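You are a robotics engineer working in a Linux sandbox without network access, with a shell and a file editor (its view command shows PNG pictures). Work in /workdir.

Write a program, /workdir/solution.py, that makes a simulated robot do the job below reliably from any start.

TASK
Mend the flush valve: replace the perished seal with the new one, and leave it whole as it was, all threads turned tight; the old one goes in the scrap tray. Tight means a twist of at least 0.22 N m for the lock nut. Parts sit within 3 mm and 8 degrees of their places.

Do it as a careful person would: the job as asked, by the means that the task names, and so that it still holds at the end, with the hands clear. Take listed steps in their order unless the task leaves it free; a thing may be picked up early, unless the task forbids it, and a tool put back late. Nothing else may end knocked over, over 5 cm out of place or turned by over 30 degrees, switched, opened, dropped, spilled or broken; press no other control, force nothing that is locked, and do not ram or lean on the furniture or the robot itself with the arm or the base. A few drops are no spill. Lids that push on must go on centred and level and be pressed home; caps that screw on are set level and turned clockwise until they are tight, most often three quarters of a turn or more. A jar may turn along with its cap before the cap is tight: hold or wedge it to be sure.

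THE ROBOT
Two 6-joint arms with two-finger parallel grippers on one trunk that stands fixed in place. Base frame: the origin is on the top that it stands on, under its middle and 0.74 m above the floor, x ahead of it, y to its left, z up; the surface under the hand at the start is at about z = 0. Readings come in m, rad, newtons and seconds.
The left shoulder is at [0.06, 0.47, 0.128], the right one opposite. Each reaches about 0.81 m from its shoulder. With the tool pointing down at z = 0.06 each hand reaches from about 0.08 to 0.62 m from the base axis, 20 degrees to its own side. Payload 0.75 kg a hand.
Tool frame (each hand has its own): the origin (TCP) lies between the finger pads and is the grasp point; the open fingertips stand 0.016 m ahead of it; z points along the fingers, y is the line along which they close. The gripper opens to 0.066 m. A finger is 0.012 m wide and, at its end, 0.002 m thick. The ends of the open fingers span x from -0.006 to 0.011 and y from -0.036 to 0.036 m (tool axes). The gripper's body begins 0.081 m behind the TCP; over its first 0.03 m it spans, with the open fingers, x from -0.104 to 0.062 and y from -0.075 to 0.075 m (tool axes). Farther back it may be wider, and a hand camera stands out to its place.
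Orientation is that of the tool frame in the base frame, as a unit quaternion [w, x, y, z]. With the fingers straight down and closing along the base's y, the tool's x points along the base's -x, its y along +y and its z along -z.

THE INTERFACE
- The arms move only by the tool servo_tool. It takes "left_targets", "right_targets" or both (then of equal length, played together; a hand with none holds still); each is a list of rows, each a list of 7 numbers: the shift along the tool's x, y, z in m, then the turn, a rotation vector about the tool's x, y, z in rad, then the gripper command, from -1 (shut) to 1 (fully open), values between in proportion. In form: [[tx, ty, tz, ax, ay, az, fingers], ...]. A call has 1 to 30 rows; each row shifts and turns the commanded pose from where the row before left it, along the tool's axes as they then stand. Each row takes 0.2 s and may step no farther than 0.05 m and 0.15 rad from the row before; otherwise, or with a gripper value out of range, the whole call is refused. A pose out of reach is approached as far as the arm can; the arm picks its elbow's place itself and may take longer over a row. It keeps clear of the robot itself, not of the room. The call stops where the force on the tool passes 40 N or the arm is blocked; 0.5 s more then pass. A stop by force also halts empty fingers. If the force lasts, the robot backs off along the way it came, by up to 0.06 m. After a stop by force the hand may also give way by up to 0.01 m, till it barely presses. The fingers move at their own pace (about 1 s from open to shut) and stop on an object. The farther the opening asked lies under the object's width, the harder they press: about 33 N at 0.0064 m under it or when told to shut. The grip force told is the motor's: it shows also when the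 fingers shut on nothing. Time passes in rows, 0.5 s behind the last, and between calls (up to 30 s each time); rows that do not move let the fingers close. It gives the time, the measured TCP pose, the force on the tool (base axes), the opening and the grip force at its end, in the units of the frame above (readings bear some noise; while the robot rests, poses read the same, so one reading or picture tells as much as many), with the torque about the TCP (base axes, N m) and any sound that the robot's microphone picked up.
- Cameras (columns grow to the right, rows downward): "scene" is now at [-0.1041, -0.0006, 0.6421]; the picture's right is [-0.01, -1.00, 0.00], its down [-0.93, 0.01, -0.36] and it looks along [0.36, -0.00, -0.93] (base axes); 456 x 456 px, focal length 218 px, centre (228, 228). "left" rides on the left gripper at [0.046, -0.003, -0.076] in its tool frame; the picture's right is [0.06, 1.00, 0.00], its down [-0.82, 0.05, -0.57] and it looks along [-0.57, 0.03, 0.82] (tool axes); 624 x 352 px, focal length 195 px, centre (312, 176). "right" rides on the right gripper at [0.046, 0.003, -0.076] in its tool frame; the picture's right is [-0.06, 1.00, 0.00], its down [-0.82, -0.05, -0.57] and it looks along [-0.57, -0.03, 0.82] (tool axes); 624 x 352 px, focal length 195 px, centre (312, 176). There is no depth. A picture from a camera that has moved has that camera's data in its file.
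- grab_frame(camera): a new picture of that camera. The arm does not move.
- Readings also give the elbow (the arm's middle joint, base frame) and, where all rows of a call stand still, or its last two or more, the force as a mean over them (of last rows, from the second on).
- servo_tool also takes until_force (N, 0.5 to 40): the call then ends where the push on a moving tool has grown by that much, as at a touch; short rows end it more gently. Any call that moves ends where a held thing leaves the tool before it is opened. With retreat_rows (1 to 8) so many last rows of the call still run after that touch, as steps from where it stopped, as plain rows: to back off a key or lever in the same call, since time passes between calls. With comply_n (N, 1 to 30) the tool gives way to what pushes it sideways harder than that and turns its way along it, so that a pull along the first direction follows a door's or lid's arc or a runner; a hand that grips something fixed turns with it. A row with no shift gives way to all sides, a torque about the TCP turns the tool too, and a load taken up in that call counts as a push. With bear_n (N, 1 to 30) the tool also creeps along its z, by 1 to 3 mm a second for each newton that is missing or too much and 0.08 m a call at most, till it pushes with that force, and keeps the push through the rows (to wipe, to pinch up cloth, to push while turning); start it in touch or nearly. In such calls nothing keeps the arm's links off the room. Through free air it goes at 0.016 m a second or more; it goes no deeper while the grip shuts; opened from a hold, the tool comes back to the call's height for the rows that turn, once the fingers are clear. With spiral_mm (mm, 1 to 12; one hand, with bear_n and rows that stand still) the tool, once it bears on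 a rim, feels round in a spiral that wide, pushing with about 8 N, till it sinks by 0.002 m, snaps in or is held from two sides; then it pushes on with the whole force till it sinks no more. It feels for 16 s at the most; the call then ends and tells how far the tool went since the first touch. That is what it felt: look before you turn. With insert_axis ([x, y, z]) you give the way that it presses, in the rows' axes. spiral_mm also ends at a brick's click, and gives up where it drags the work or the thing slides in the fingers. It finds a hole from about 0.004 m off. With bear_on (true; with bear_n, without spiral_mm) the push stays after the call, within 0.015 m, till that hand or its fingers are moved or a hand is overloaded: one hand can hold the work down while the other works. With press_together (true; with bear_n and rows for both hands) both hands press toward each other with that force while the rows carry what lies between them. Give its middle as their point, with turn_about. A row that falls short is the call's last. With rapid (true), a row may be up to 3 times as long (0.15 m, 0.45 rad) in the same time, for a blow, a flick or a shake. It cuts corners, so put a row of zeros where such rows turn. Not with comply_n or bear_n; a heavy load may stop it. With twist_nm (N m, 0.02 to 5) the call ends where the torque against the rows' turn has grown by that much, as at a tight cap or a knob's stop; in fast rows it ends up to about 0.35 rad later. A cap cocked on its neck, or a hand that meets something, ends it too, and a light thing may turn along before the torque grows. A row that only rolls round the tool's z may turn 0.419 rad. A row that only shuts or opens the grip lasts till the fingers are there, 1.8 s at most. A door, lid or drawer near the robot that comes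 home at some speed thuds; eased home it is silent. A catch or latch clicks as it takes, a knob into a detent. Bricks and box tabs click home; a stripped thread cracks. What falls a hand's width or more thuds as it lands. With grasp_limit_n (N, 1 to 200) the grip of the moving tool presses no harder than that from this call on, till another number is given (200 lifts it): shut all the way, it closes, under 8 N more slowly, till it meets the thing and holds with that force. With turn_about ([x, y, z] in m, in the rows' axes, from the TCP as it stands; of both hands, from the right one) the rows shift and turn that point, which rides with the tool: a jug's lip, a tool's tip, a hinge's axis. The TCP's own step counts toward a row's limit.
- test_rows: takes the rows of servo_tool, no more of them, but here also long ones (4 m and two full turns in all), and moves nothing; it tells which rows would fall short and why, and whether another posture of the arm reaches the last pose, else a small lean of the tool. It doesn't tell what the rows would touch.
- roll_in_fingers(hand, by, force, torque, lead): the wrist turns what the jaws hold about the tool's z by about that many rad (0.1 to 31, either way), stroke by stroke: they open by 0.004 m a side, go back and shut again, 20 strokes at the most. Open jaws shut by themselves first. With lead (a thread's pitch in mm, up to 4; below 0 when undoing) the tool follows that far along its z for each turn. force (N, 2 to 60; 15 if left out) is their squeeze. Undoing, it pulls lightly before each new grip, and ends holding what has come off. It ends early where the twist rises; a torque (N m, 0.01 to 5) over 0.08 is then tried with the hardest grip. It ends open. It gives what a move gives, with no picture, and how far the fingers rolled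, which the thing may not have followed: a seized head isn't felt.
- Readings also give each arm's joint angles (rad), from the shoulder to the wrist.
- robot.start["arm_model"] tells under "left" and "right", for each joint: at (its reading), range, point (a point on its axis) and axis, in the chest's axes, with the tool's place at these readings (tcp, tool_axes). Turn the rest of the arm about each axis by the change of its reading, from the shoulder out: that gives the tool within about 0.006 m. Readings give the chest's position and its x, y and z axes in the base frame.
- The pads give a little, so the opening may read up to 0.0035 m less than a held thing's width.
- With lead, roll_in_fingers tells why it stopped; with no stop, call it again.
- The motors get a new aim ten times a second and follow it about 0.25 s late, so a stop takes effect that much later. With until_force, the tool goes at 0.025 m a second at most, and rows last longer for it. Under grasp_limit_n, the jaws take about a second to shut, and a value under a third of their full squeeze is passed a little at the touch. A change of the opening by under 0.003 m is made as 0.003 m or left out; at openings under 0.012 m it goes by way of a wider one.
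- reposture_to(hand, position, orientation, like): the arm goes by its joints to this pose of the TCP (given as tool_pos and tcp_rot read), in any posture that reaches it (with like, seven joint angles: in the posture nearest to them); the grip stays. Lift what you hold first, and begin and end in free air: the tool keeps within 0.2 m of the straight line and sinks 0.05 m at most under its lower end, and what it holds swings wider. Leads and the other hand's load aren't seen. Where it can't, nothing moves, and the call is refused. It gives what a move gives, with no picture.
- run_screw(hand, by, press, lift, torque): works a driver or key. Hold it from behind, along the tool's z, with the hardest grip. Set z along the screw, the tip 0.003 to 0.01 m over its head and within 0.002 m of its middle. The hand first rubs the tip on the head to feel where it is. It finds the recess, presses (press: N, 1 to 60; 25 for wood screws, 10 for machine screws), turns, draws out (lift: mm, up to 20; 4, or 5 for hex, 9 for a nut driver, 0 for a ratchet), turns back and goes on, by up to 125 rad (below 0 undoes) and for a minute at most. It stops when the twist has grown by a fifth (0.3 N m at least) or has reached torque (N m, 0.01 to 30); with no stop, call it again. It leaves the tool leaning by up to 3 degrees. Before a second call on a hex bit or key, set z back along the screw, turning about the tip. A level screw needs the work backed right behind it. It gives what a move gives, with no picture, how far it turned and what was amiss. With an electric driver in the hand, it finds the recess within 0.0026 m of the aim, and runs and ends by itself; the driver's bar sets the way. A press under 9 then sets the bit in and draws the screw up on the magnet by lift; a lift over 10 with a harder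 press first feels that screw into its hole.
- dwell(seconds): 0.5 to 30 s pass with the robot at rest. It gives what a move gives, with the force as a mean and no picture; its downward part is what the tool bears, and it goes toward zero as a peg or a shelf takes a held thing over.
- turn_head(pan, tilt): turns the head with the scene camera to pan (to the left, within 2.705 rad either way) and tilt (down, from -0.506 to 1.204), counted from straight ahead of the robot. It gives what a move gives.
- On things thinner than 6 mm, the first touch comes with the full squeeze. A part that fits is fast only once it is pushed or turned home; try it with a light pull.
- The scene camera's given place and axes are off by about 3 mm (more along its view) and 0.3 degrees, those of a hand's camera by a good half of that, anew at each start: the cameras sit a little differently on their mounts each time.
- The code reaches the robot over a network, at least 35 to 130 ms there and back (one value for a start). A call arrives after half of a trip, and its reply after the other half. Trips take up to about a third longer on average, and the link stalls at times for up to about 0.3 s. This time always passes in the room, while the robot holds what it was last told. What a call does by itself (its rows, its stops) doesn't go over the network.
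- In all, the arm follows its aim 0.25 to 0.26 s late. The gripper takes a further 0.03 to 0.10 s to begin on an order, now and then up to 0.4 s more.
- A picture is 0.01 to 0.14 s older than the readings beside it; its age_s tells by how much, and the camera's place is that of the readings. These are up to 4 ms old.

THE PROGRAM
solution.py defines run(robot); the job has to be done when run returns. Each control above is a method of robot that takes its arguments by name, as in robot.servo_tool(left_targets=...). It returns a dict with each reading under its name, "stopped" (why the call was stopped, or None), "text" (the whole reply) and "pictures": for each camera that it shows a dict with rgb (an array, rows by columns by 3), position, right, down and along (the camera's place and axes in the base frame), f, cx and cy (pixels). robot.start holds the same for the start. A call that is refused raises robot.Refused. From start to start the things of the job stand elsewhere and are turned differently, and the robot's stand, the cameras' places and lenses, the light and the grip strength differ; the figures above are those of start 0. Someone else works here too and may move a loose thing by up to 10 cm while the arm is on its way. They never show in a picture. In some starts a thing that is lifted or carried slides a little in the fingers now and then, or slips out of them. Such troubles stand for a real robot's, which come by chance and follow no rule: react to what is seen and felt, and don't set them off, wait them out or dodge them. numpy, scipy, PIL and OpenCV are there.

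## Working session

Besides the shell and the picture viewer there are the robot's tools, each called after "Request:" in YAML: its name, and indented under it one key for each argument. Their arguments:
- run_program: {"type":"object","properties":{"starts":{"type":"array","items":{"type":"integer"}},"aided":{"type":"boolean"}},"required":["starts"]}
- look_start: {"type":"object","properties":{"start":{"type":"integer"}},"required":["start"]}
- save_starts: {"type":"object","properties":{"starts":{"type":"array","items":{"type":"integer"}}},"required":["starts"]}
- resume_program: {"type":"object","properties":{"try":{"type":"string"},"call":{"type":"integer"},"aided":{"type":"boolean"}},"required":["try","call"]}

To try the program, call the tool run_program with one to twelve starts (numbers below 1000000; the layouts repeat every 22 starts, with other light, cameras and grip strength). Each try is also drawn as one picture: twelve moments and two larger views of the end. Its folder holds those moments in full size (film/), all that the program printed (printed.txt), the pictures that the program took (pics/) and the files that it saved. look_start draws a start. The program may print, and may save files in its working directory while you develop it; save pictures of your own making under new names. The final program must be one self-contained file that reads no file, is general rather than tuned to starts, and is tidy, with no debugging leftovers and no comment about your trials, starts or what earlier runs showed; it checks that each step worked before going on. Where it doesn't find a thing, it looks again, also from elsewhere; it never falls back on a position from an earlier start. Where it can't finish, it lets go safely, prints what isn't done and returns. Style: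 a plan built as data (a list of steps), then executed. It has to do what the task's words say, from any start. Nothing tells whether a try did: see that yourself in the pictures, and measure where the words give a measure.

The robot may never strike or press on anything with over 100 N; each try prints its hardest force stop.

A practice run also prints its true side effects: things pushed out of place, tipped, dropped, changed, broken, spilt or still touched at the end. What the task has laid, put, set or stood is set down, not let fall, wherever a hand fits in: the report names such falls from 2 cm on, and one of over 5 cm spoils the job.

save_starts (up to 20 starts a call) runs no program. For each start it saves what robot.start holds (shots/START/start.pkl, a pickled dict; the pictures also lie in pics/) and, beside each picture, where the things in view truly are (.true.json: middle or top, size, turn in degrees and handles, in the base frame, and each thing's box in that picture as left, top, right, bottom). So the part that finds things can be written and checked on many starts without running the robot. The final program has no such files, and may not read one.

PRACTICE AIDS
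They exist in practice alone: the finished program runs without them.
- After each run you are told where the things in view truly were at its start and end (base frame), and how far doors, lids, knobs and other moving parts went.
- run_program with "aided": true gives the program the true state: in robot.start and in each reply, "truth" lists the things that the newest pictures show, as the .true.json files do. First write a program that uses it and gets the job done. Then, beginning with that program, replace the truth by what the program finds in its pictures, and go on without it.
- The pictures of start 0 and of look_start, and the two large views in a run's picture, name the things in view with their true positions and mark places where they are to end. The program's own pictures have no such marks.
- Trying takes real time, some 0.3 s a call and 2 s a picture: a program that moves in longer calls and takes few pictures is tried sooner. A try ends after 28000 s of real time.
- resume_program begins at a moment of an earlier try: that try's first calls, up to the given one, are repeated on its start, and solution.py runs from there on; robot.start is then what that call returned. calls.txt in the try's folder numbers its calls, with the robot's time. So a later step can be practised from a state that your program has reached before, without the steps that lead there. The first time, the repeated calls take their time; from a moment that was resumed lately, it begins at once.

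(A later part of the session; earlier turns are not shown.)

```bash
cd /workdir && sed -n 300,325p src/h_job.py; cat src/g_bench.py; cat src/b_sizes.py src/b_shapes.py
```

```text
        axes, grip, shape = hand_axes(heading, arm.tilt), arm.grip(), SHAPES[arm.held]
        if arm.tilt < -100 * DEG:   # held from below, it goes on its side to be taken anew
            return shape.rested(foot, hand_axes(heading, arm.tilt + shape.lying()) @ grip.R) @ grip.inverse()
        righting = np.cross(axes @ grip.R[:, 2], UP)
        limit = 3 * DEG if arm.tilt and PARTS[arm.held].height < 0.01 else 8 * DEG
        axes = turn(righting / max(norm(righting) / limit, 1)) @ axes
        return Pose(foot - axes @ grip.p, axes)

    def put(self, arm, foot, heading):
        """Stands the held part on a level surface and sees that it stays there."""
        name = arm.held
        self.travel(arm, self.carrying(arm, foot, heading) + 0.022 * UP)
        self.look(arm)
        goal = self.carrying(arm, foot, heading)
        rim = arm.grip().carry(arc(SHAPES[name].drums[0, 0], 0.0)[0])
        lowest = goal.carry(np.vstack([rim, both_fingers(FINGERTIP, arm.width) * MM]))[:, 2].min()
        goal = goal + max(foot[2] - lowest, 0) * UP
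        arm.move(goal + 0.004 * UP, pace=0.01)
        arm.move(goal + -0.0015 * UP, pace=0.003, touching=True)
        if arm.tool().p[2] > goal.p[2] + 0.010:
            self.bench.room[distances(foot) < 0.04] /= 10
            raise Trouble('something is in the way of the %s' % name)
        load = arm.load()
        if load.lean() < 1:
            self.bench.lay(name, upright(flat(load.p) + foot[2] * UP, load.yaw()), spread(0.003, 0.0003, 0.003, 0))
        else:


# ---------------------------------------------------------------- the things on the table

SETTLED = spread(0.0015, 0.0002, 0.002, 3 * DEG)
SHIFTED = spread(0.005, 0.0002, 0.002, 8 * DEG)
TUMBLED = spread(0.005, 0.005, 4 * DEG, 4 * DEG)
ARM_BASES = [(x, y, radius, top) for x, y, _ in SHOULDERS.values() for radius, top in ((0.105, 0.02), (0.06, 0.16))]
LOW_THINGS = (0.0, 0.0, 9.0, 0.028)


class Bench:
    """Where the things are. `built` has the height of each part that is on the stand's rod,
    `room` the bare table around each cell at the start, and `peg` the place the new seal was taken from.
    """

    def __init__(self, belief):
        self.belief, self.anchors, self.play, self.room, self.peg = belief, {}, {}, None, None
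        self.built = {name: PARTS[name].seat for name in ('old seal', 'tube', 'cage', 'float', 'head', 'nut')}

    def pose(self, name):
        if name in self.built:
            return self.pose('stand') @ Pose(self.built[name] * UP) + np.r_[self.play.get(name, (0, 0)), 0]
        return self.anchors[name].nudged(self.belief[name])

    def lay(self, name, pose, doubt):
        self.forget(name)
        self.anchors[name] = pose
        self.belief.reset(name, doubt)

    def forget(self, name):
        for record in (self.built, self.anchors, self.play):
            record.pop(name, None)

    def stack(self, name):
        return [(SHAPES[name], 0.0)] + [(SHAPES[part], z) for part, z in self.built.items() if name == 'stand']

    def screens(self, name, height):
        """The rest of the valve, as it may hide a part that is at this height on the rod."""
        return [(Screen(shape.drums / MM), z - height) for shape, z in self.stack('stand') if shape is not SHAPES[name]]

    def sight(self, arm, view, name):
        """Measures a thing in a view from the hand. False if it isn't about where it is believed to be."""
        for moved in (False, True):
            if moved:
                self.belief.loosen(name, SHIFTED)
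            guess = self.pose(name)
            slopes = {name: np.eye(6), **arm.slopes(guess.p)}
            prior = self.belief.doubt(slopes) + carried(arm.JITTER, guess.p - arm.tool().p)
            fit = Fit(view, self.stack(name), guess, prior)
            if moved or fit.overall < 0.85:
                fit = wide_fit(view, self.stack(name), guess, prior)
            enough = 0.55 if guess.lean() > 1 else 0.65 if moved else 0.72
            if fit.overall > enough and fit.surprise < (60 if moved and fit.overall > 0.85 else 30):
                self.belief.learn(slopes, prior, fit)
                view.camera = arm.camera()
                if name == 'stand':
                    self.play = dict(zip(self.built, fit.shifts[1:]))
                return True
        return False

    def fit_on_rod(self, view, name):
        """The fit of a part near the height where it is believed to be, if the view shows it there."""
        shape = SHAPES[name]
        fit = Fit(view, [(shape, 0.0), *self.screens(name, self.built[name])], self.pose(name),
                  spread(shape.play + 0.0003, 0.002, 0.006, 0.05))
        return fit if fit.overall > 0.65 and fit.surprise < 50 and tinted(view, name, fit.pose) else None

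    def gauge(self, view, name):
        """Measures how high a part is on the rod. False if the view doesn't show it there."""
        fit = self.fit_on_rod(view, name)
        if fit:
            self.built[name] = max(self.built[name] + fit.delta[2], PARTS[name].seat)
        return fit is not None

    def search_rod(self, view, name):
        """Believes a part to be on the rod if the valve's outline fits better with it, at some height, than without."""
        def evidence():
            fit = Fit(view, self.stack('stand'), self.pose('stand'), spread(0.001, 0.001, 0.003, 0.01))
            return fit.count * (fit.overall - 0.67)

        self.forget(name)
        without, finds, part = evidence(), [], PARTS[name]
        for height in np.arange(part.seat, part.gates[0] + 0.001, 0.003):
            self.built[name] = height
            if self.gauge(view, name) and evidence() > without:
                finds.append((evidence() + 15 * self.home(name), self.built[name]))
        self.forget(name)
        if finds:
            self.built[name] = max(finds)[1]

    @staticmethod
    def ways_to_stand(view, name, area):
        """Guesses (pose, covariance, merit) for the stand or the tray, wherever the view shows its colour."""
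        steps = (-0.02, 0.0, 0.02) if name == 'stand' else (0.0,)
        for place in patches(view, name, 0.06, 0.014, area)[:2]:
            for x, y, yaw in product(steps, steps, np.arange(-90, 90, 22.5) * DEG):
                yield upright(place + (x, y, 0), yaw), spread(0.008, 0.004, 0.015, 12 * DEG), 0.0

    def ways_to_lie(self, view, name, area):
        """The same for a part, which may also lean, lie on its side or be upside down, and be on the stand's plate."""
        shape = SHAPES[name]
        (radius, _, top), (_, _, end) = shape.drums[[0, -1]]
        ways = [(0.0, 1, 0.015), (0.3, 6, 0.1), (0.7, 8, 0.1)]
        ways += [(shape.lying(), 12, 0.05)] * int(end > 0.01)
        ways += [(np.pi, 1, 0.015)] * (name in ('head', 'cage'))
        beyond = (abs(self.pose('stand').inverse().carry(CELLS)[..., :2]) - PLATE * MM).max(-1)
        levels = [(0.0, area & (beyond > 0.008 - 0.3 * end), 0.0), (PLATE_TOP, area & (beyond < 0.005), 0.0)]
        if name == 'new seal':
            levels += [(PEG_SHOULDER, area, 0.25) if self.peg is None else
                       (PEG_SHOULDER, area & (distances(self.peg) < 0.03), 0.0)]
        for (level, there, merit), (lean, headings, play) in product(levels, ways):
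            middle = shape.rested(level * UP, turn([lean, 0, 0])).carry((end / 2 if headings > 1 else top) * UP)
            prior = spread(max(0.008, 0.2 * end * np.sin(lean)), 0.003, play, 0.18)
            for place, k in product(patches(view, name, radius, middle[2], there)[:4], range(headings)):
                guess = shape.rested(place + level * UP, turn(lean * toward(2 * np.pi * k / headings)))
                yield guess, carried(prior, -end / 2 * guess.R[:, 2]), merit - 0.1 * (lean > 0)

    def area(self, name):
        """Where a thing can be: a part of the valve only on what was bare table, or by the stand or in the tray."""
        if name in ('stand', 'tray', 'new seal'):
            return np.ones(CELLS.shape[:2], bool)
        return (self.room > 0) | (distances(self.pose('stand').p) < 0.2) | (distances(self.pose('tray').p) < 0.09)

    def search(self, view, name, area=True):
        """Looks for a thing all over a view, and believes it to be where it fits best."""
        for other in self.anchors.keys() - {name}:
            for shape, z in self.stack(other):
                view.cover(self.pose(other) @ Pose(z * UP), shape.hulls())
        ways = self.ways_to_lie if name in PARTS else self.ways_to_stand
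        finds = []
        for guess, prior, merit in ways(view, name, area & self.area(name)):
            fit = Fit(view, self.stack(name), guess, prior)
            overlap = likeness(view, name, fit.pose) if name in PARTS and fit.overall > 0.7 else 0.0
            if fit.overall > 0.7 and (overlap > 0.35 or name not in PARTS):
                merit += overlap + (fit.overall + fit.sharpness) / 2 + 0.12 * np.log(fit.count) - 0.005 * fit.surprise
                finds.append((merit, guess, fit.pose))
                self.debug = max(getattr(self, 'debug', ()), (merit, fit.overall, fit.sharpness, overlap, fit.count))
        if not finds:
            return False
        _, guess, pose = max(finds, key=lambda find: find[0])
        if name == 'new seal' and guess.p[2] > PEG_SHOULDER - 0.001:
            self.peg = None
        if guess.lean() > 0:
            self.lay(name, pose, TUMBLED)
        else:
            yaw = self.pose(name).yaw() if name in PARTS and name in self.anchors else pose.yaw()
            self.lay(name, upright(flat(pose.p) + guess.p[2] * UP, yaw), SHIFTED)
        return True

    def home(self, name):
        return name in self.built and self.built[name] < PARTS[name].seat + 0.0025

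    def ground(self, name):
        """The height of the wide, level surface under a part, which the fingertips have to stay above."""
        lowest = self.pose(name).carry(np.vstack(SHAPES[name].hulls()))[:, 2].min()
        return PLATE_TOP if abs(lowest - PLATE_TOP) < 0.005 else 0.0

    def in_tray(self, name):
        if name not in self.anchors:
            return False
        pose = self.pose('tray').inverse() @ self.pose(name)
        return (abs(pose.p) < (0.045, 0.03, 0.01)).all()

    def posts(self, without=()):
        """Upright cylinders (x, y, radius, top) that enclose the round things and fence the square ones."""
        posts = ARM_BASES + ([] if self.peg is None else [(*self.peg[:2], 0.03, 0.036)])
        for name in [*self.anchors, *self.built]:
            if name in without or (name in self.built and ('stand' in without or 'stand' not in self.anchors)):
                continue
            pose = self.pose(name)
            for r, low, high in SHAPES[name].drums:
                for x, y, z in pose.carry(np.outer((low, high), UP)):
                    posts.append((x, y, r, z + r * np.sin(pose.lean()) + 0.002))
            for start, end in SHAPES[name].lines:
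                posts += [(x, y, 0.004, z + 0.002) for x, y, z in pose.carry(np.linspace(start, end, 10))]
        return posts

    def free_spots(self, cost, room):
        """Bare places of the table with this much room, those whose cells cost least first."""
        cost = np.where(self.room < room, np.inf, cost - 0.6 * np.minimum(self.room, 0.09))
        for x, y, r, _ in self.posts():
            cost[distances((x, y)) < r + room] = np.inf
        while np.isfinite(cost.min()):
            spot = CELLS[np.unravel_index(cost.argmin(), cost.shape)]
            cost[distances(spot) < 0.03] = np.inf
            yield spot


def clearance(balls, posts):
    posts = np.array(posts)
    aside = np.linalg.norm(balls[:, None, :2] - posts[:, :2], axis=2) - posts[:, 2]
    above = balls[:, None, 2] - posts[:, 3]
    return (np.hypot(np.maximum(aside, 0), np.maximum(above, 0)) - balls[:, 3:]).min()
PLATE = np.array([60.1, 74.4])
SHAPES = {
    'stand': Shape([(40, 13.8, 31.5), (6, 56, 166.2), (3.8, 168, 187)], [(3.15, 188)], rectangle(*PLATE, 13.2, 5),
                   [(x, y, 3.3, 15.6) for x in (-40.4, 40.4) for y in (-50.6, 50.6)]),
    'tray': Shape(lines=rectangle(65, 50, 27.5, 14)),
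    'old seal': Shape([(28.8, 0.5, 4)], [(6.4, 4.6)], play=0.5),
    'new seal': Shape([(28.8, 0.5, 4)], [(6.4, 4.6)], play=0.5),
    'tube': Shape([(27.4, 0, 2.5), (13.7, 1, 98.8)], [(6.8, 99.8)], play=0.5),
    'cage': Shape([(35.9, 1.5, 47.3), (24, 44, 79)], [(14.5, 79.8)], play=0.6),
    'float': Shape([(28, 1.9, 22.1)], [(14.55, 22.2)], play=0.8),
    'head': Shape([(23, 0, 18.9)], [(4.5, 19), (14.7, 0)], play=0.7),
    'nut': Shape([(16.1, 0.9, 13.4)], [(4.6, 14)], play=0.1),
}

# Hue and its tolerance in degrees, range of saturation, range of brightness beside the table's.
# Where the saturation may be zero, nearly white pixels count whatever their hue.
COLOURS = {
    'table': (110, 42, 0.06, 0.31, 0.25, 1.5),
    'stand': (212, 30, 0.06, 0.80, 0.30, 1.25),
    'tray': (52, 14, 0.28, 1.00, 0.90, 9.0),
    'old seal': (42, 30, 0.10, 0.58, 0.20, 0.85),
    'new seal': (9, 14, 0.40, 1.00, 0.60, 9.0),
    'tube': (40, 35, 0.00, 0.36, 0.48, 9.0),
    'cage': (0, 75, 0.00, 0.24, 0.60, 9.0),
    'float': (210, 18, 0.33, 1.00, 0.45, 9.0),
    'head': (130, 18, 0.25, 1.00, 0.36, 9.0),
    'nut': (35, 50, 0.00, 0.25, 0.08, 0.85),
}

# The width under the fingers and the height; how far above the foot the TCP takes it from above, and
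# the fingertips take it at a slant; the height of the foot when the part is home, and the heights of
# the foot where its bore can catch on the way there.
Part = namedtuple('Part', 'width height grip waist seat gates')
PARTS = {
    'old seal': Part(0.058, 0.0045, 0.0150, 0.0022, 0.0563, (0.188, 0.167)),
    'new seal': Part(0.058, 0.0045, 0.0150, 0.0022, 0.0563, (0.188, 0.167)),
    'tube': Part(0.027, 0.100, 0.089, 0.080, 0.0608, (0.188, 0.167)),
    'cage': Part(0.048, 0.080, 0.083, 0.071, 0.034, (0.114,)),
    'float': Part(0.056, 0.024, 0.021, 0.012, 0.114, (0.161,)),
    'head': Part(0.046, 0.020, 0.020, 0.010, 0.153, (0.172,)),
    'nut': Part(0.032, 0.014, 0.0195, 0.007, 0.173, (0.188,)),
}
ROD_TOP = 0.188
PITCH = 0.00125
PEG_SHOULDER = 0.0243
PLATE_TOP = 0.015
TRAY_FLOOR = 0.003


def purchase(name, tilt):
    """Width, height and distance from the axis of what the fingers take: of an upturned cage, its ring's wall."""
    if name == 'cage' and tilt < -150 * DEG:
        return 0.005, 0.004, 0.0335
    return PARTS[name].width, PARTS[name].waist, 0.0


# ---------------------------------------------------------------- the things of the job

class Shape:
    """An outline in mm above a thing's foot: drums (r, low, high), rims (r, height), lines and studs."""

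    def __init__(self, drums=(), rims=(), lines=(), studs=(), play=0.0, pace=4.0):
        self.drums = np.array(drums, float).reshape(-1, 3) * MM
        self.rims = np.array(rims, float).reshape(-1, 2) * MM
        self.lines = np.array(lines, float).reshape(-1, 2, 3) * MM
        self.studs = np.array(studs, float).reshape(-1, 4) * MM
        self.play, self.pace = play * MM, pace * MM

    def edges(self, eye):
        """The outline from `eye`, as a list of (points, tangents)."""
        found = [stroke(a, b, self.pace) for a, b in self.lines] + [arc(r, z) for r, z in self.rims]
        found += [(arc(r, z)[0] + (x, y, 0), arc(r, z)[1]) for x, y, r, z in self.studs]
        facing, distance = bearing(eye), norm(eye[:2])
        for r, low, high in self.drums:
            half = np.arccos(r / max(distance, r))
            near, far = (facing - half, facing + half), (facing + half, facing + 2 * np.pi - half)
            found.append(arc(r, high, *(far if eye[2] > high else near)))
            found.append(arc(r, low, *(far if eye[2] < low else near)))
            for side in near if half else ():
                found.append(stroke(r * toward(side) + low * UP, r * toward(side) + high * UP, self.pace))
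        return found

    def hulls(self):
        """For each drum, points whose convex hull it is."""
        return [np.vstack([arc(r, low)[0], arc(r, high)[0]]) for r, low, high in self.drums]

    def lying(self):
        """How far its axis is from the vertical when it lies on its side."""
        (radius, _, top), (neck, _, end) = self.drums[[0, -1]]
        return np.pi / 2 + np.arctan2(radius - neck, end - top)

    def rested(self, place, axes):
        """The pose with these axes that touches the level of `place` and has its middle above it."""
        points = np.vstack(self.hulls()) @ axes.T
        return Pose(place - flat(axes[:, 2] * self.drums[-1, 2] / 2) - points[:, 2].min() * UP, axes)


class Screen(Shape):
    """Drums that hide what lies behind them and have no outline of their own."""

    def edges(self, eye):
        return []


def arc(r, z, first=0.0, last=2 * np.pi):
    count = int((last - first) * (4 + 250 * r))
    a = first + (last - first) * (np.arange(count) + 0.5) / max(count, 1)
    return np.c_[r * np.cos(a), r * np.sin(a), z + 0 * a], np.c_[-np.sin(a), np.cos(a), 0 * a]


def stroke(a, b, pace):
    along = np.linspace(0, 1, int(norm(b - a) / pace) + 2)[1:-1, None]
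    return a + along * (b - a), np.tile((b - a) / norm(b - a), (len(along), 1))


def rectangle(x, y, z, cut):
    return ([[(s * x, cut - y, z), (s * x, y - cut, z)] for s in (-1, 1)]
            + [[(cut - x, s * y, z), (x - cut, s * y, z)] for s in (-1, 1)])
```

```bash
cd /workdir && cat src/a_head.py src/e_belief.py src/d_find.py; cat dev/tumble.py; cat dev/build.py; ls runs | tail -30
```

```text
"""Mends a flush valve: strips it down, swaps the seal, builds it up again and tightens the nut.

Everything is located by fitting the outlines of the known parts to the camera pictures. The
same fits teach a Kalman filter how far each arm truly is from its joint readings.
"""
from collections import namedtuple
from contextlib import suppress
from itertools import product

import cv2
import numpy as np
from scipy.linalg import block_diag
from scipy.ndimage import gaussian_filter1d
from scipy.spatial.transform import Rotation

cv2.setNumThreads(1)
MM = 1e-3
DEG = np.pi / 180
UP = np.array([0.0, 0.0, 1.0])


# ---------------------------------------------------------------- geometry

def turn(vector):
    return cv2.Rodrigues(np.asarray(vector, float))[0]


def turn_of(matrix):
    return Rotation.from_matrix(matrix).as_rotvec()


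def norm(vector):
    return float(np.linalg.norm(vector))


def flat(point):
    return np.array([point[0], point[1], 0.0])


def bearing(vector):
    return float(np.arctan2(vector[1], vector[0]))


def wrap(angle):
    return (angle + np.pi) % (2 * np.pi) - np.pi


def toward(heading):
    return np.array([np.cos(heading), np.sin(heading), 0.0])


def squared_up(matrix):
    u, _, vt = np.linalg.svd(np.array(matrix, float))
    return u @ vt


def cross_matrix(v):
    return np.array([[0, -v[2], v[1]], [v[2], 0, -v[0]], [-v[1], v[0], 0]])


def lever(arm):
    """Carries a small (shift, turn) about one point over to the point that lies `arm` from it."""
    return np.block([[np.eye(3), -cross_matrix(arm)], [np.zeros((3, 3)), np.eye(3)]])


def carried(cov, arm):
    return lever(arm) @ cov @ lever(arm).T


def spread(shift, rise, tilt, spin):
    """Covariance of a pose from its sideways, upward, tilting and spinning deviations."""
    return np.diag(np.array([shift, shift, rise, tilt, tilt, spin]) ** 2) + 1e-12 * np.eye(6)


class Pose:
    """A place p with axes R."""

    def __init__(self, p=(0, 0, 0), R=None):
        self.p = np.array(p, float)
        self.R = np.eye(3) if R is None else np.array(R, float)

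    def __matmul__(self, other):
        return Pose(self.p + self.R @ other.p, self.R @ other.R)

    def __add__(self, shift):
        return Pose(self.p + shift, self.R)

    def inverse(self):
        return Pose(-self.R.T @ self.p, self.R.T)

    def carry(self, points):
        return points @ self.R.T + self.p

    def nudged(self, delta):
        return Pose(self.p + delta[:3], turn(delta[3:]) @ self.R)

    def minus(self, other):
        return np.r_[self.p - other.p, turn_of(self.R @ other.R.T)]

    def lean(self):
        return float(np.arccos(np.clip(self.R[2, 2], -1, 1)))

    def tipping(self):
        """The shortest turn that takes the vertical to the z axis; if that is upturned, after a half turn about y."""
        if self.lean() > 150 * DEG:
            flip = np.diag([-1.0, 1.0, -1.0])
            return Pose(R=self.R @ flip).tipping() @ flip
        return turn(self.lean() * toward(bearing(self.R[:, 2]) + np.pi / 2))

    def yaw(self):
        return bearing(self.R[:, 0])


def upright(place, yaw=0.0):
    return Pose(place, turn(yaw * UP))


def hand_axes(heading, tilt=0.0):
    """Fingers down, the camera side facing away from `heading`; a tilt leans that side upward."""
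    return turn([0, 0, heading]) @ turn([0, tilt, 0]) @ np.diag([-1.0, 1.0, -1.0])


# ---------------------------------------------------------------- what is believed

class Belief:
    """One Kalman filter over named blocks of six small errors: those of the arms and of the things."""

    def __init__(self):
        self.blocks, self.mean, self.cov = {}, np.zeros(0), np.zeros((0, 0))

    def __getitem__(self, name):
        return self.mean[self.blocks[name]]

    def reset(self, name, cov, mean=0.0):
        if name not in self.blocks:
            self.blocks[name] = slice(len(self.mean), len(self.mean) + 6)
            self.mean, self.cov = np.pad(self.mean, (0, 6)), np.pad(self.cov, (0, 6))
        self.loosen(name, cov, keep=0.0)
        self.mean[self.blocks[name]] = mean

    def loosen(self, name, cov, keep=1.0):
        block = self.blocks[name]
        self.mean[block] *= keep
        self.cov[block] *= keep
        self.cov[:, block] *= keep
        self.cov[block, block] += cov

    def stacked(self, slopes):
        matrix = np.zeros((6, len(self.mean)))
        for name, slope in slopes.items():
            matrix[:, self.blocks[name]] = slope
        return matrix

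    def doubt(self, slopes):
        """The covariance of a pose that depends on the blocks with these slopes."""
        matrix = self.stacked(slopes)
        return matrix @ self.cov @ matrix.T

    def learn(self, slopes, prior, fit):
        gain = self.cov @ self.stacked(slopes).T @ np.linalg.inv(prior)
        self.mean += gain @ fit.delta
        self.cov += gain @ (fit.cov - prior) @ gain.T
        self.cov = (self.cov + self.cov.T) / 2


# ---------------------------------------------------------------- finding things by their colour

CELL = 0.004
CELLS = np.stack(np.broadcast_arrays(*np.mgrid[-0.05:0.62:CELL, -0.70:0.70:CELL], 0.0), -1)
SHOULDERS = {'right': np.array([0.06, -0.47, 0.0]), 'left': np.array([0.06, 0.47, 0.0])}
MAST = (-0.015, 0.0, 0.05, 1.0)


def distances(place):
    """How far each cell of the table is from this place."""
    return np.linalg.norm(CELLS - flat(place), axis=2)


def coloured(view, name):
    """The pixels that have this thing's colour."""
    hue, saturation, value = cv2.split(view.hsv)
    middle, tolerance, pale, deep, dark, bright = COLOURS[name]
    tinted = (abs((hue - middle + 180) % 360 - 180) <= tolerance) | (pale == 0) & (saturation < 0.09)
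    return tinted & (saturation >= pale) & (saturation <= deep) & (value >= dark) & (value <= bright) & ~view.covered


def tinted(view, name, pose):
    """Whether the picture has a part's colour where it would show the part at this pose."""
    shape = SHAPES[name]
    points = pose.carry(arc((shape.drums[-1, 0] + shape.rims[0, 0]) / 2, PARTS[name].waist)[0])
    u, v = view.pixels(points[view.shows(points)]).round().astype(int).T
    return len(u) > 0 and coloured(view, name)[v, u].mean() > 0.3


def likeness(view, name, pose):
    """The overlap, from 0 to 1, of a part's silhouette at this pose and the patch of its colour there."""
    inside, seen = view.silhouette(pose, SHAPES[name].hulls()), coloured(view, name)
    near = cv2.distanceTransform((~inside).astype(np.uint8), cv2.DIST_L2, 3) < 0.3 * np.sqrt(inside.sum())
    return (seen & inside).sum() / max((seen & near | inside & ~view.covered).sum(), 30)


def chart(view, names, height):
    """For each cell of the table, whether the view shows the colour of one of these things at that height over it."""
    points = CELLS + height * UP
    uv = view.pixels(points).astype(np.float32)
    mask = np.any([coloured(view, name) for name in names], axis=0)
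    seen = cv2.remap(mask.astype(np.float32), uv[..., 0], uv[..., 1], cv2.INTER_LINEAR)
    return seen * (view.depth(points) > 0.02)


def patches(view, name, radius, height, area):
    """The likeliest places in an area of the table of a patch of this thing's colour and size."""
    reach = int(1.6 * radius / CELL) + 1
    distance = np.hypot(*np.mgrid[-reach:reach + 1, -reach:reach + 1]) * CELL
    disc, ring = distance <= radius, (distance > 1.15 * radius) & (distance <= 1.6 * radius)
    grounds = ['table', 'tray', 'stand'] if name in PARTS else ['table']
    score, table = (cv2.filter2D(chart(view, names, height), -1, kernel, borderType=cv2.BORDER_CONSTANT)
                    for names, kernel in (([name], disc / disc.sum() - 0.7 * ring / ring.sum()),
                                          (grounds, ring / ring.sum())))
    robot = (distances(MAST) < 0.06) | (np.minimum(*map(distances, SHOULDERS.values())) < 0.115)
    score[(table < 0.1) | robot | ~area] = 0
    places = []
    while score.max() > 0.2 and len(places) < 6:
        places.append(CELLS[np.unravel_index(score.argmax(), score.shape)])
        score[distances(places[-1]) < 1.6 * radius] = 0
    return places


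def elbow_room(view):
    """For each cell, how far it is from anything that isn't bare table."""
    bare = cv2.medianBlur((chart(view, ['table'], 0.0) > 0.4).astype(np.uint8), 3)
    return cv2.distanceTransform(bare, cv2.DIST_L2, 5) * CELL


# dev only: tips parts over near where they are parked, to practise the recovery
TUMBLES = {10: (0, 60), 11: (0, 70), 12: (42, 125), 13: (50, 130), 14: (42, 90)}
def BEFORE(job, index):
    if index not in TUMBLES: return
    rng = np.random.default_rng(int(REC.start['pictures']['scene']['rgb'][::9, ::9].astype(int).sum()) + index)
    if index in (12, 14) and rng.random() < .5: return
    name, arm, (tilt, lean) = FULL[index].thing, job.right, TUMBLES[index]
    try:
        job.seize(arm, name, tilt * DEG); spot = flat(arm.load().p); job.lift(arm)
        spot = next(job.bench.free_spots(distances(spot) + .05 * rng.random(CELLS.shape[:2]) + np.maximum(CELLS[..., 0] - .3, 0), 0.05))
        def pose_for(h):
            return SHAPES[name].rested(spot + (0.03 if index in (12, 13) else 0.01) * UP, hand_axes(h, sign * (tilt - lean) * DEG) @ arm.grip().R) @ arm.grip().inverse()
        sign = 1
        h, _ = job.stance(arm, pose_for, arm.chain.radial(spot) + rng.uniform(-2.5, 2.5), (), ample=0.012)
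        job.travel(arm, pose_for(h)); arm.lost[name] = arm.tool().p; arm.held = None; arm.set_opening(OPEN)
        arm.move(arm.tool() + -0.03 * arm.tool().R[:, 2]); say('TUMBLED', name, 'at', spot * 1e3)
        job.recover(name)
    except Trouble as t: say('TUMBLE FAILED', t)
"""build.py [final] [last=N] [resume=RUN:STEP[:RECOVERY SNAPSHOT]] [out=FILE]"""
import sys, glob, pickle, base64
o = dict(a.split('=') if '=' in a else (a, 1) for a in sys.argv[1:])
s = ''.join(open(f).read() for f in sorted(glob.glob('/workdir/src/[a-y]*.py')))
if 'final' in o: s = ''.join(l for l in s.splitlines(True) if 'self.debug' not in l)
else:
    s += open('/workdir/src/z_dev.py').read()
    if 'last' in o: s += '\nLAST = %s\n' % o['last']
    if 'resume' in o:
        run, step, *key = o['resume'].split(':'); n, b = pickle.load(open('/workdir/runs/%s/rec.pkl' % run, 'rb'))['snaps'][int((key or [step])[0])]
        s += '\nRESUME = (%s, %d, %r, %r)\n' % (step, n, base64.b64encode(b), bool(key)); print('resume at call', n)
    if 'extra' in o: s += open(o['extra']).read()
open(o.get('out', '/workdir/solution.py'), 'w').write(s)
024_start444
024_start445
024_start446
024_start447
024_start448
024_start449
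024_start452
024_start460
025_start540
025_start541
025_start542
025_start543
025_start544
025_start545
025_start546
025_start547
025_start548
025_start549
025_start550
025_start551
026_start546
027_start546
028_start546
029_start546
030_start1
030_start12
030_start3
030_start4
030_start7
030_start9
```

```bash
cd /workdir && grep -n "TUMBLED\|While\|STEP\|step" runs/030_start12/log.txt | head -60; grep -n "TUMBLED\|While" runs/030_start1/log.txt runs/030_start3/log.txt; cat src/z_dev.py
```

```text
3:[0 0s] STEP 0 find the stand real 0 offsets [ 0.  0. 10.  0.  0.  0.]
7:[4 -1s] STEP 1 find the new seal real 39 offsets [ 0.  0. 10.  0.  0.  0.]
9:[6 -1s] STEP 2 find the tray real 78 offsets [ 0.  0. 10.  0.  0.  0.]
11:[8 -1s] STEP 3 unscrew the nut and take it off real 84 offsets [ 0.  0. 10.  0.  0.  0.]
90:[106 -1s] STEP 4 take off the head real 742 offsets [-5.9  1.  13.2 -2.  17.2  7.6]
110:[125 -1s] STEP 5 take off the float real 812 offsets [-6.3  1.4  9.2 -0.6 20.2  8.2]
130:[145 -1s] STEP 6 take off the cage real 877 offsets [-7.4  0.8 11.2  0.8 16.5 -8.4]
150:[163 -1s] STEP 7 take off the tube real 955 offsets [ -8.2   1.   10.7   2.6  16.7 -13.9]
169:[181 -1s] STEP 8 put the old seal in the scrap tray real 1028 offsets [ -7.9   1.   10.4   2.2  17.  -18.3]
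222:[232 314s] STEP 9 put on the new seal real 1201 offsets [-2.9  5.   6.9  2.7 17.5 16.6]
256:[260 -1s] STEP 10 put on the tube real 1304 offsets [-2.7  2.1  6.   2.6 17.6 17.1]
269:[274 370s] TUMBLED tube at [ 146. -292.    0.]
330:[333 -1s] STEP 11 put on the cage real 1621 offsets [-2.1  1.7  5.1  1.9 17.5 12.5]
343:[346 483s] TUMBLED cage at [ 306. -316.    0.]
402:[400 -1s] STEP 12 put on the float real 1927 offsets [-2.5 -1.   7.5  2.8 17.3 12.5]
429:[424 -1s] STEP 13 put on the head real 2039 offsets [-2.6 -1.3  7.1  2.9 16.8 12.8]
447:[443 632s] TUMBLED head at [ 234. -276.    0.]
478:While trying to put on the head: something is in the way of the right hand.
489:While trying to put on the head: something is in the way of the right hand.
501:While trying to put on the head: something is in the way of the right hand.
514:While trying to put on the head: something is in the way of the right hand.
525:While trying to put on the head: something is in the way of the right hand.
538:While trying to put on the head: something is in the way of the right hand.
runs/030_start1/log.txt:256:[259 371s] TUMBLED tube at [ 342. -536.    0.]
runs/030_start1/log.txt:338:[332 506s] TUMBLED cage at [ 306. -448.    0.]
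runs/030_start1/log.txt:385:While trying to put on the cage: the cage has shifted in the fingers.
runs/030_start1/log.txt:433:[418 637s] TUMBLED float at [ 274. -360.    0.]
runs/030_start1/log.txt:492:[474 719s] TUMBLED head at [ 262. -212.    0.]
runs/030_start1/log.txt:509:While trying to put on the head: something is in the way of the right hand.
runs/030_start1/log.txt:525:While trying to put on the head: something is in the way of the right hand.
runs/030_start1/log.txt:538:While trying to put on the head: something is in the way of the right hand.
runs/030_start1/log.txt:553:While trying to put on the head: the head could not be made out.
runs/030_start1/log.txt:560:While trying to put on the head: the right hand cannot get at the head.
runs/030_start1/log.txt:563:While trying to put on the head: the right hand cannot get at the head.
runs/030_start3/log.txt:255:[264 354s] TUMBLED tube at [ 318. -440.    0.]
runs/030_start3/log.txt:326:[333 456s] TUMBLED cage at [ 366. -352.    0.]
runs/030_start3/log.txt:397:[398 565s] TUMBLED float at [ 278. -356.    0.]
runs/030_start3/log.txt:447:[445 628s] TUMBLED head at [ 302. -288.    0.]
runs/030_start3/log.txt:470:While trying to put on the head: something is in the way of the right hand.
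runs/030_start3/log.txt:546:[544 775s] TUMBLED nut at [ 226. -292.    0.]


# ================================================================ development harness (not part of the final program)
import sys, pickle, time, base64, zlib, traceback
np.set_printoptions(precision=1, suppress=True, linewidth=250)
TN = {'nut': 'lock nut', 'head': 'valve head', 'float': 'half-flush float', 'cage': 'valve cage', 'tube': 'lift tube', 'old seal': 'perished seal', 'new seal': 'new seal', 'stand': 'flush valve stand', 'tray': 'scrap tray'}
class Recorder:
    def __init__(s, robot, first=0):
        s.robot, s.start, s.n, s.log, s.last, s.truth = robot, robot.start, first, [], robot.start, {}
        s.Refused = robot.Refused
    def __getattr__(s, name):
        f = getattr(s.robot, name)
        def call(**kw):
            s.n += 1; r = f(**kw); s.last = r
            s.log.append((name, kw, {k: ({c: {a: b for a, b in p.items() if a != 'rgb'} for c, p in v.items()} if k == 'pictures' else v) for k, v in r.items()}))
            if name == 'grab_frame' and r.get('truth'): s.truth = {t['name']: t for t in r['truth'] if 'centre' in t}
            if r.get('stopped'): say('STOPPED', r['stopped'])
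            for h in ('left', 'right'):
                if name == 'servo_tool' and h + '_targets' in kw and r[h + '_grip_force'] < 15 and .033 * (kw[h + '_targets'][-1][6] + 1) < r[h + '_grip_width'] - .006: say('EASED', h, r[h + '_grip_width'], r[h + '_grip_force'])
            for l in r.get('text', '').split('\n'):
                if 'sound' in l or 'hear' in l or 'microphone' in l: say('SOUND', l)
            return r
        return call
REC = None; SNAPS = {}
_print = print
def print(*a):
    if not globals().get('OFFLINE'):
        with open('log.txt', 'a') as f: _print(*a, file=f)
    if globals().get('OFFLINE') or not str(a[0]).startswith('['): _print(*a)
def say(*a): print('[%d %.0fs]' % (REC.n, REC.last.get('time_s', -1)), *a)
def truth(name):
    t = REC.truth.get(TN[name])
    return '' if t is None else 'T(%d %d %d y%d t%d)' % (*(np.array(t['centre'][:2]) * 1e3).round(), round(t['foot_top_z'][0] * 1e3), t['yaw'], t['tilt'])
LASTFIT = []
_fit = Fit.__init__
def _f(s, *a):
    _fit(s, *a); LASTFIT.append(s); del LASTFIT[:-4]
Fit.__init__ = _f
_wide = wide_fit
def wide_fit(*a): f = _wide(*a); LASTFIT.append(f); say('  wide'); return f
def fs(f=None): f = f or LASTFIT[-1]; return 'ov%.2f sh%.2f su%.0f n%d' % (f.overall, f.sharpness, f.surprise, f.debug[0].count if hasattr(f, 'debug') else 0)
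def ps(p): return '%s y%.0f t%.1f' % (p.p * 1e3, p.yaw() / DEG, p.lean() / DEG)
def hook(cls, name, after, before=None):
    f = getattr(cls, name)
    def g(s, *a, **k):
        b = before(s, *a, **k) if before else None
        r = f(s, *a, **k); after(s, r, b, *a, **k); return r
    setattr(cls, name, g)
hook(Bench, 'sight', lambda s, r, b, arm, view, name: say('  sight', name, r, fs(), 'moved', (s.pose(name).p - arm.tool().p - b) * 1e3, ps(s.pose(name)), truth(name)), lambda s, arm, view, name: s.pose(name).p - arm.tool().p)
hook(Bench, 'search_rod', lambda s, r, b, view, name: say('  search_rod', name, s.built.get(name), truth(name)))
hook(Bench, 'gauge', lambda s, r, b, view, name: sys._getframe(2).f_code.co_name == 'search_rod' or say('  gauge', name, r, fs(), 'z %.1f -> %.1f' % (b * 1e3, s.built[name] * 1e3), truth(name)), lambda s, view, name: s.built[name])
hook(Bench, 'search', lambda s, r, b, view, name, *a: say('  search', name, r, ps(s.pose(name)) + ' m%.2f ov%.2f sh%.2f li%.2f n%d' % s.__dict__.pop('debug') if r else '', truth(name)))
hook(Arm, 'measure_load', lambda s, r, b, view, stack: say('  load', s.held, fs(s.debug), 'grip', s.grip().p * 1e3, s.grip().R[:2, 2] / DEG, ps(s.load()), truth(s.held)))
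hook(Arm, 'settle', lambda s, r, b, goal, tip=(0, 0, 0), within=0: say('  settle', REC.n - b[0], 'calls', b[1], '->', (s.tool().carry(np.array(tip)) - goal.carry(np.array(tip))) * 1e3, 'lean', s.tool().minus(goal)[3:] * 1e3), lambda s, goal, tip=(0, 0, 0), within=0: (REC.n, (s.tool().carry(np.array(tip)) - goal.carry(np.array(tip))) * 1e3))
hook(Arm, 'take', lambda s, r, b, name, pose, tilt=0, hardest=0: say('  take', name, 'tilt %.0f' % (tilt / DEG), 'w', s.width, 'gf', s.squeeze, 'F', s.force, 'T', s.torque * 100))
hook(Arm, 'move', lambda s, r, b, *poses, **k: say('  move%s' % ('*' if k.get('touching') else ''), poses[-1].p * 1e3, 'miss', (s.tool().p - poses[-1].p) * 1e3, 'F', s.force, 'foot %.1f' % (s.load().p[2] * 1e3) if s.held else ''))
hook(Arm, 'roll', lambda s, r, b, angle, **k: say('  roll %.3f' % angle, k, 'got %.3f' % (s.roll_angle() - b), 'F', s.force, 'T', s.torque * 100, 'w', s.width) if s.held else None, lambda s, *a, **k: s.roll_angle())
hook(Arm, 'find_mount', lambda s, r, b: say('mount', s.hand, fs(), s.camera_seat.p * 1e3))
def freeze(o):
    if isinstance(o, (Pose, Belief, Bench, Arm, Chain, _Job)): return ('OBJ', type(o).__name__, {k: freeze(v) for k, v in o.__dict__.items() if k not in ('robot', 'arms', 'debug') and not (k == 'belief' and not isinstance(o, Bench))})
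    if isinstance(o, dict): return {k: freeze(v) for k, v in o.items()}
    if isinstance(o, np.ndarray) and o.size > 20000: return o.astype(np.float16)
    return o
def thaw(o):
    if isinstance(o, tuple) and len(o) == 3 and isinstance(o[0], str) and o[0] == 'OBJ':
        x = object.__new__(globals()[o[1]]); x.__dict__.update({k: thaw(v) for k, v in o[2].items()}); return x
    if isinstance(o, dict): return {k: thaw(v) for k, v in o.items()}
    if isinstance(o, np.ndarray) and o.dtype == np.float16: return o.astype(np.float32)
    return o
def dump():
    if not globals().get('OFFLINE'): pickle.dump(dict(log=REC.log, snaps=SNAPS, start=REC.start), open('rec.pkl', 'wb'))
_carry_out, _run, _Job = carry_out, run, Job
def carry_out(job, step):
    index = FULL.index(step)
    SNAPS.setdefault(index, (REC.n, zlib.compress(pickle.dumps(freeze(job))))); dump()
    say('STEP', index, step.aim, 'real %.0f' % (time.time() - T0), 'offsets', job.bench.belief['right', 'offset'] * 1e3)
    if globals().get('BEFORE'): BEFORE(job, index)
    return _carry_out(job, step)
_recover = Job.recover
def _rec(job, name):
    key = 100 + len([k for k in SNAPS if k >= 100]); SNAPS[key] = (REC.n, zlib.compress(pickle.dumps(freeze(job)))); dump()
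    say('RECOVER', name, 'snapshot', key); return _recover(job, name)
Job.recover = _rec
FULL = list(PLAN)
def run(robot):
    global REC, T0, Job
    T0 = time.time(); resume = globals().get('RESUME'); first = 0
    REC = Recorder(robot, resume[1] if resume else 0)
    if resume:
        first = resume[0]; job = thaw(pickle.loads(zlib.decompress(base64.b64decode(resume[2])))); job.robot = REC; job.arms = job.right, job.left
        for a in job.arms: a.robot, a.belief = REC, job.bench.belief; job.__dict__.setdefault('tilts_tried', set())
        Job = lambda r: job
    PLAN[:] = FULL[first:globals().get('LAST', 99)]
    try:
        if resume and resume[3]:
            try: job.recover(PLAN[0].thing)
            except Trouble as t: say('TROUBLE', t)
        _run(REC)
    except Exception: print(traceback.format_exc())
    finally:
        PLAN[:] = FULL; Job = _Job; say('END real %.0f' % (time.time() - T0)); dump()
if globals().get('JOINTLOG'):
    hook(Arm, 'follow', lambda s, r, b, goals, touching=False, **k: say('     follow travel', (goals[-1] - b[0]) * 1e3, 'miss', (s.q - goals[-1]) * 1e3, 'aimed', (s.aim - goals[-1]) * 1e3, 'middle', b[1] * 1e3), lambda s, *a, **k: (s.q, s.middle))
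```

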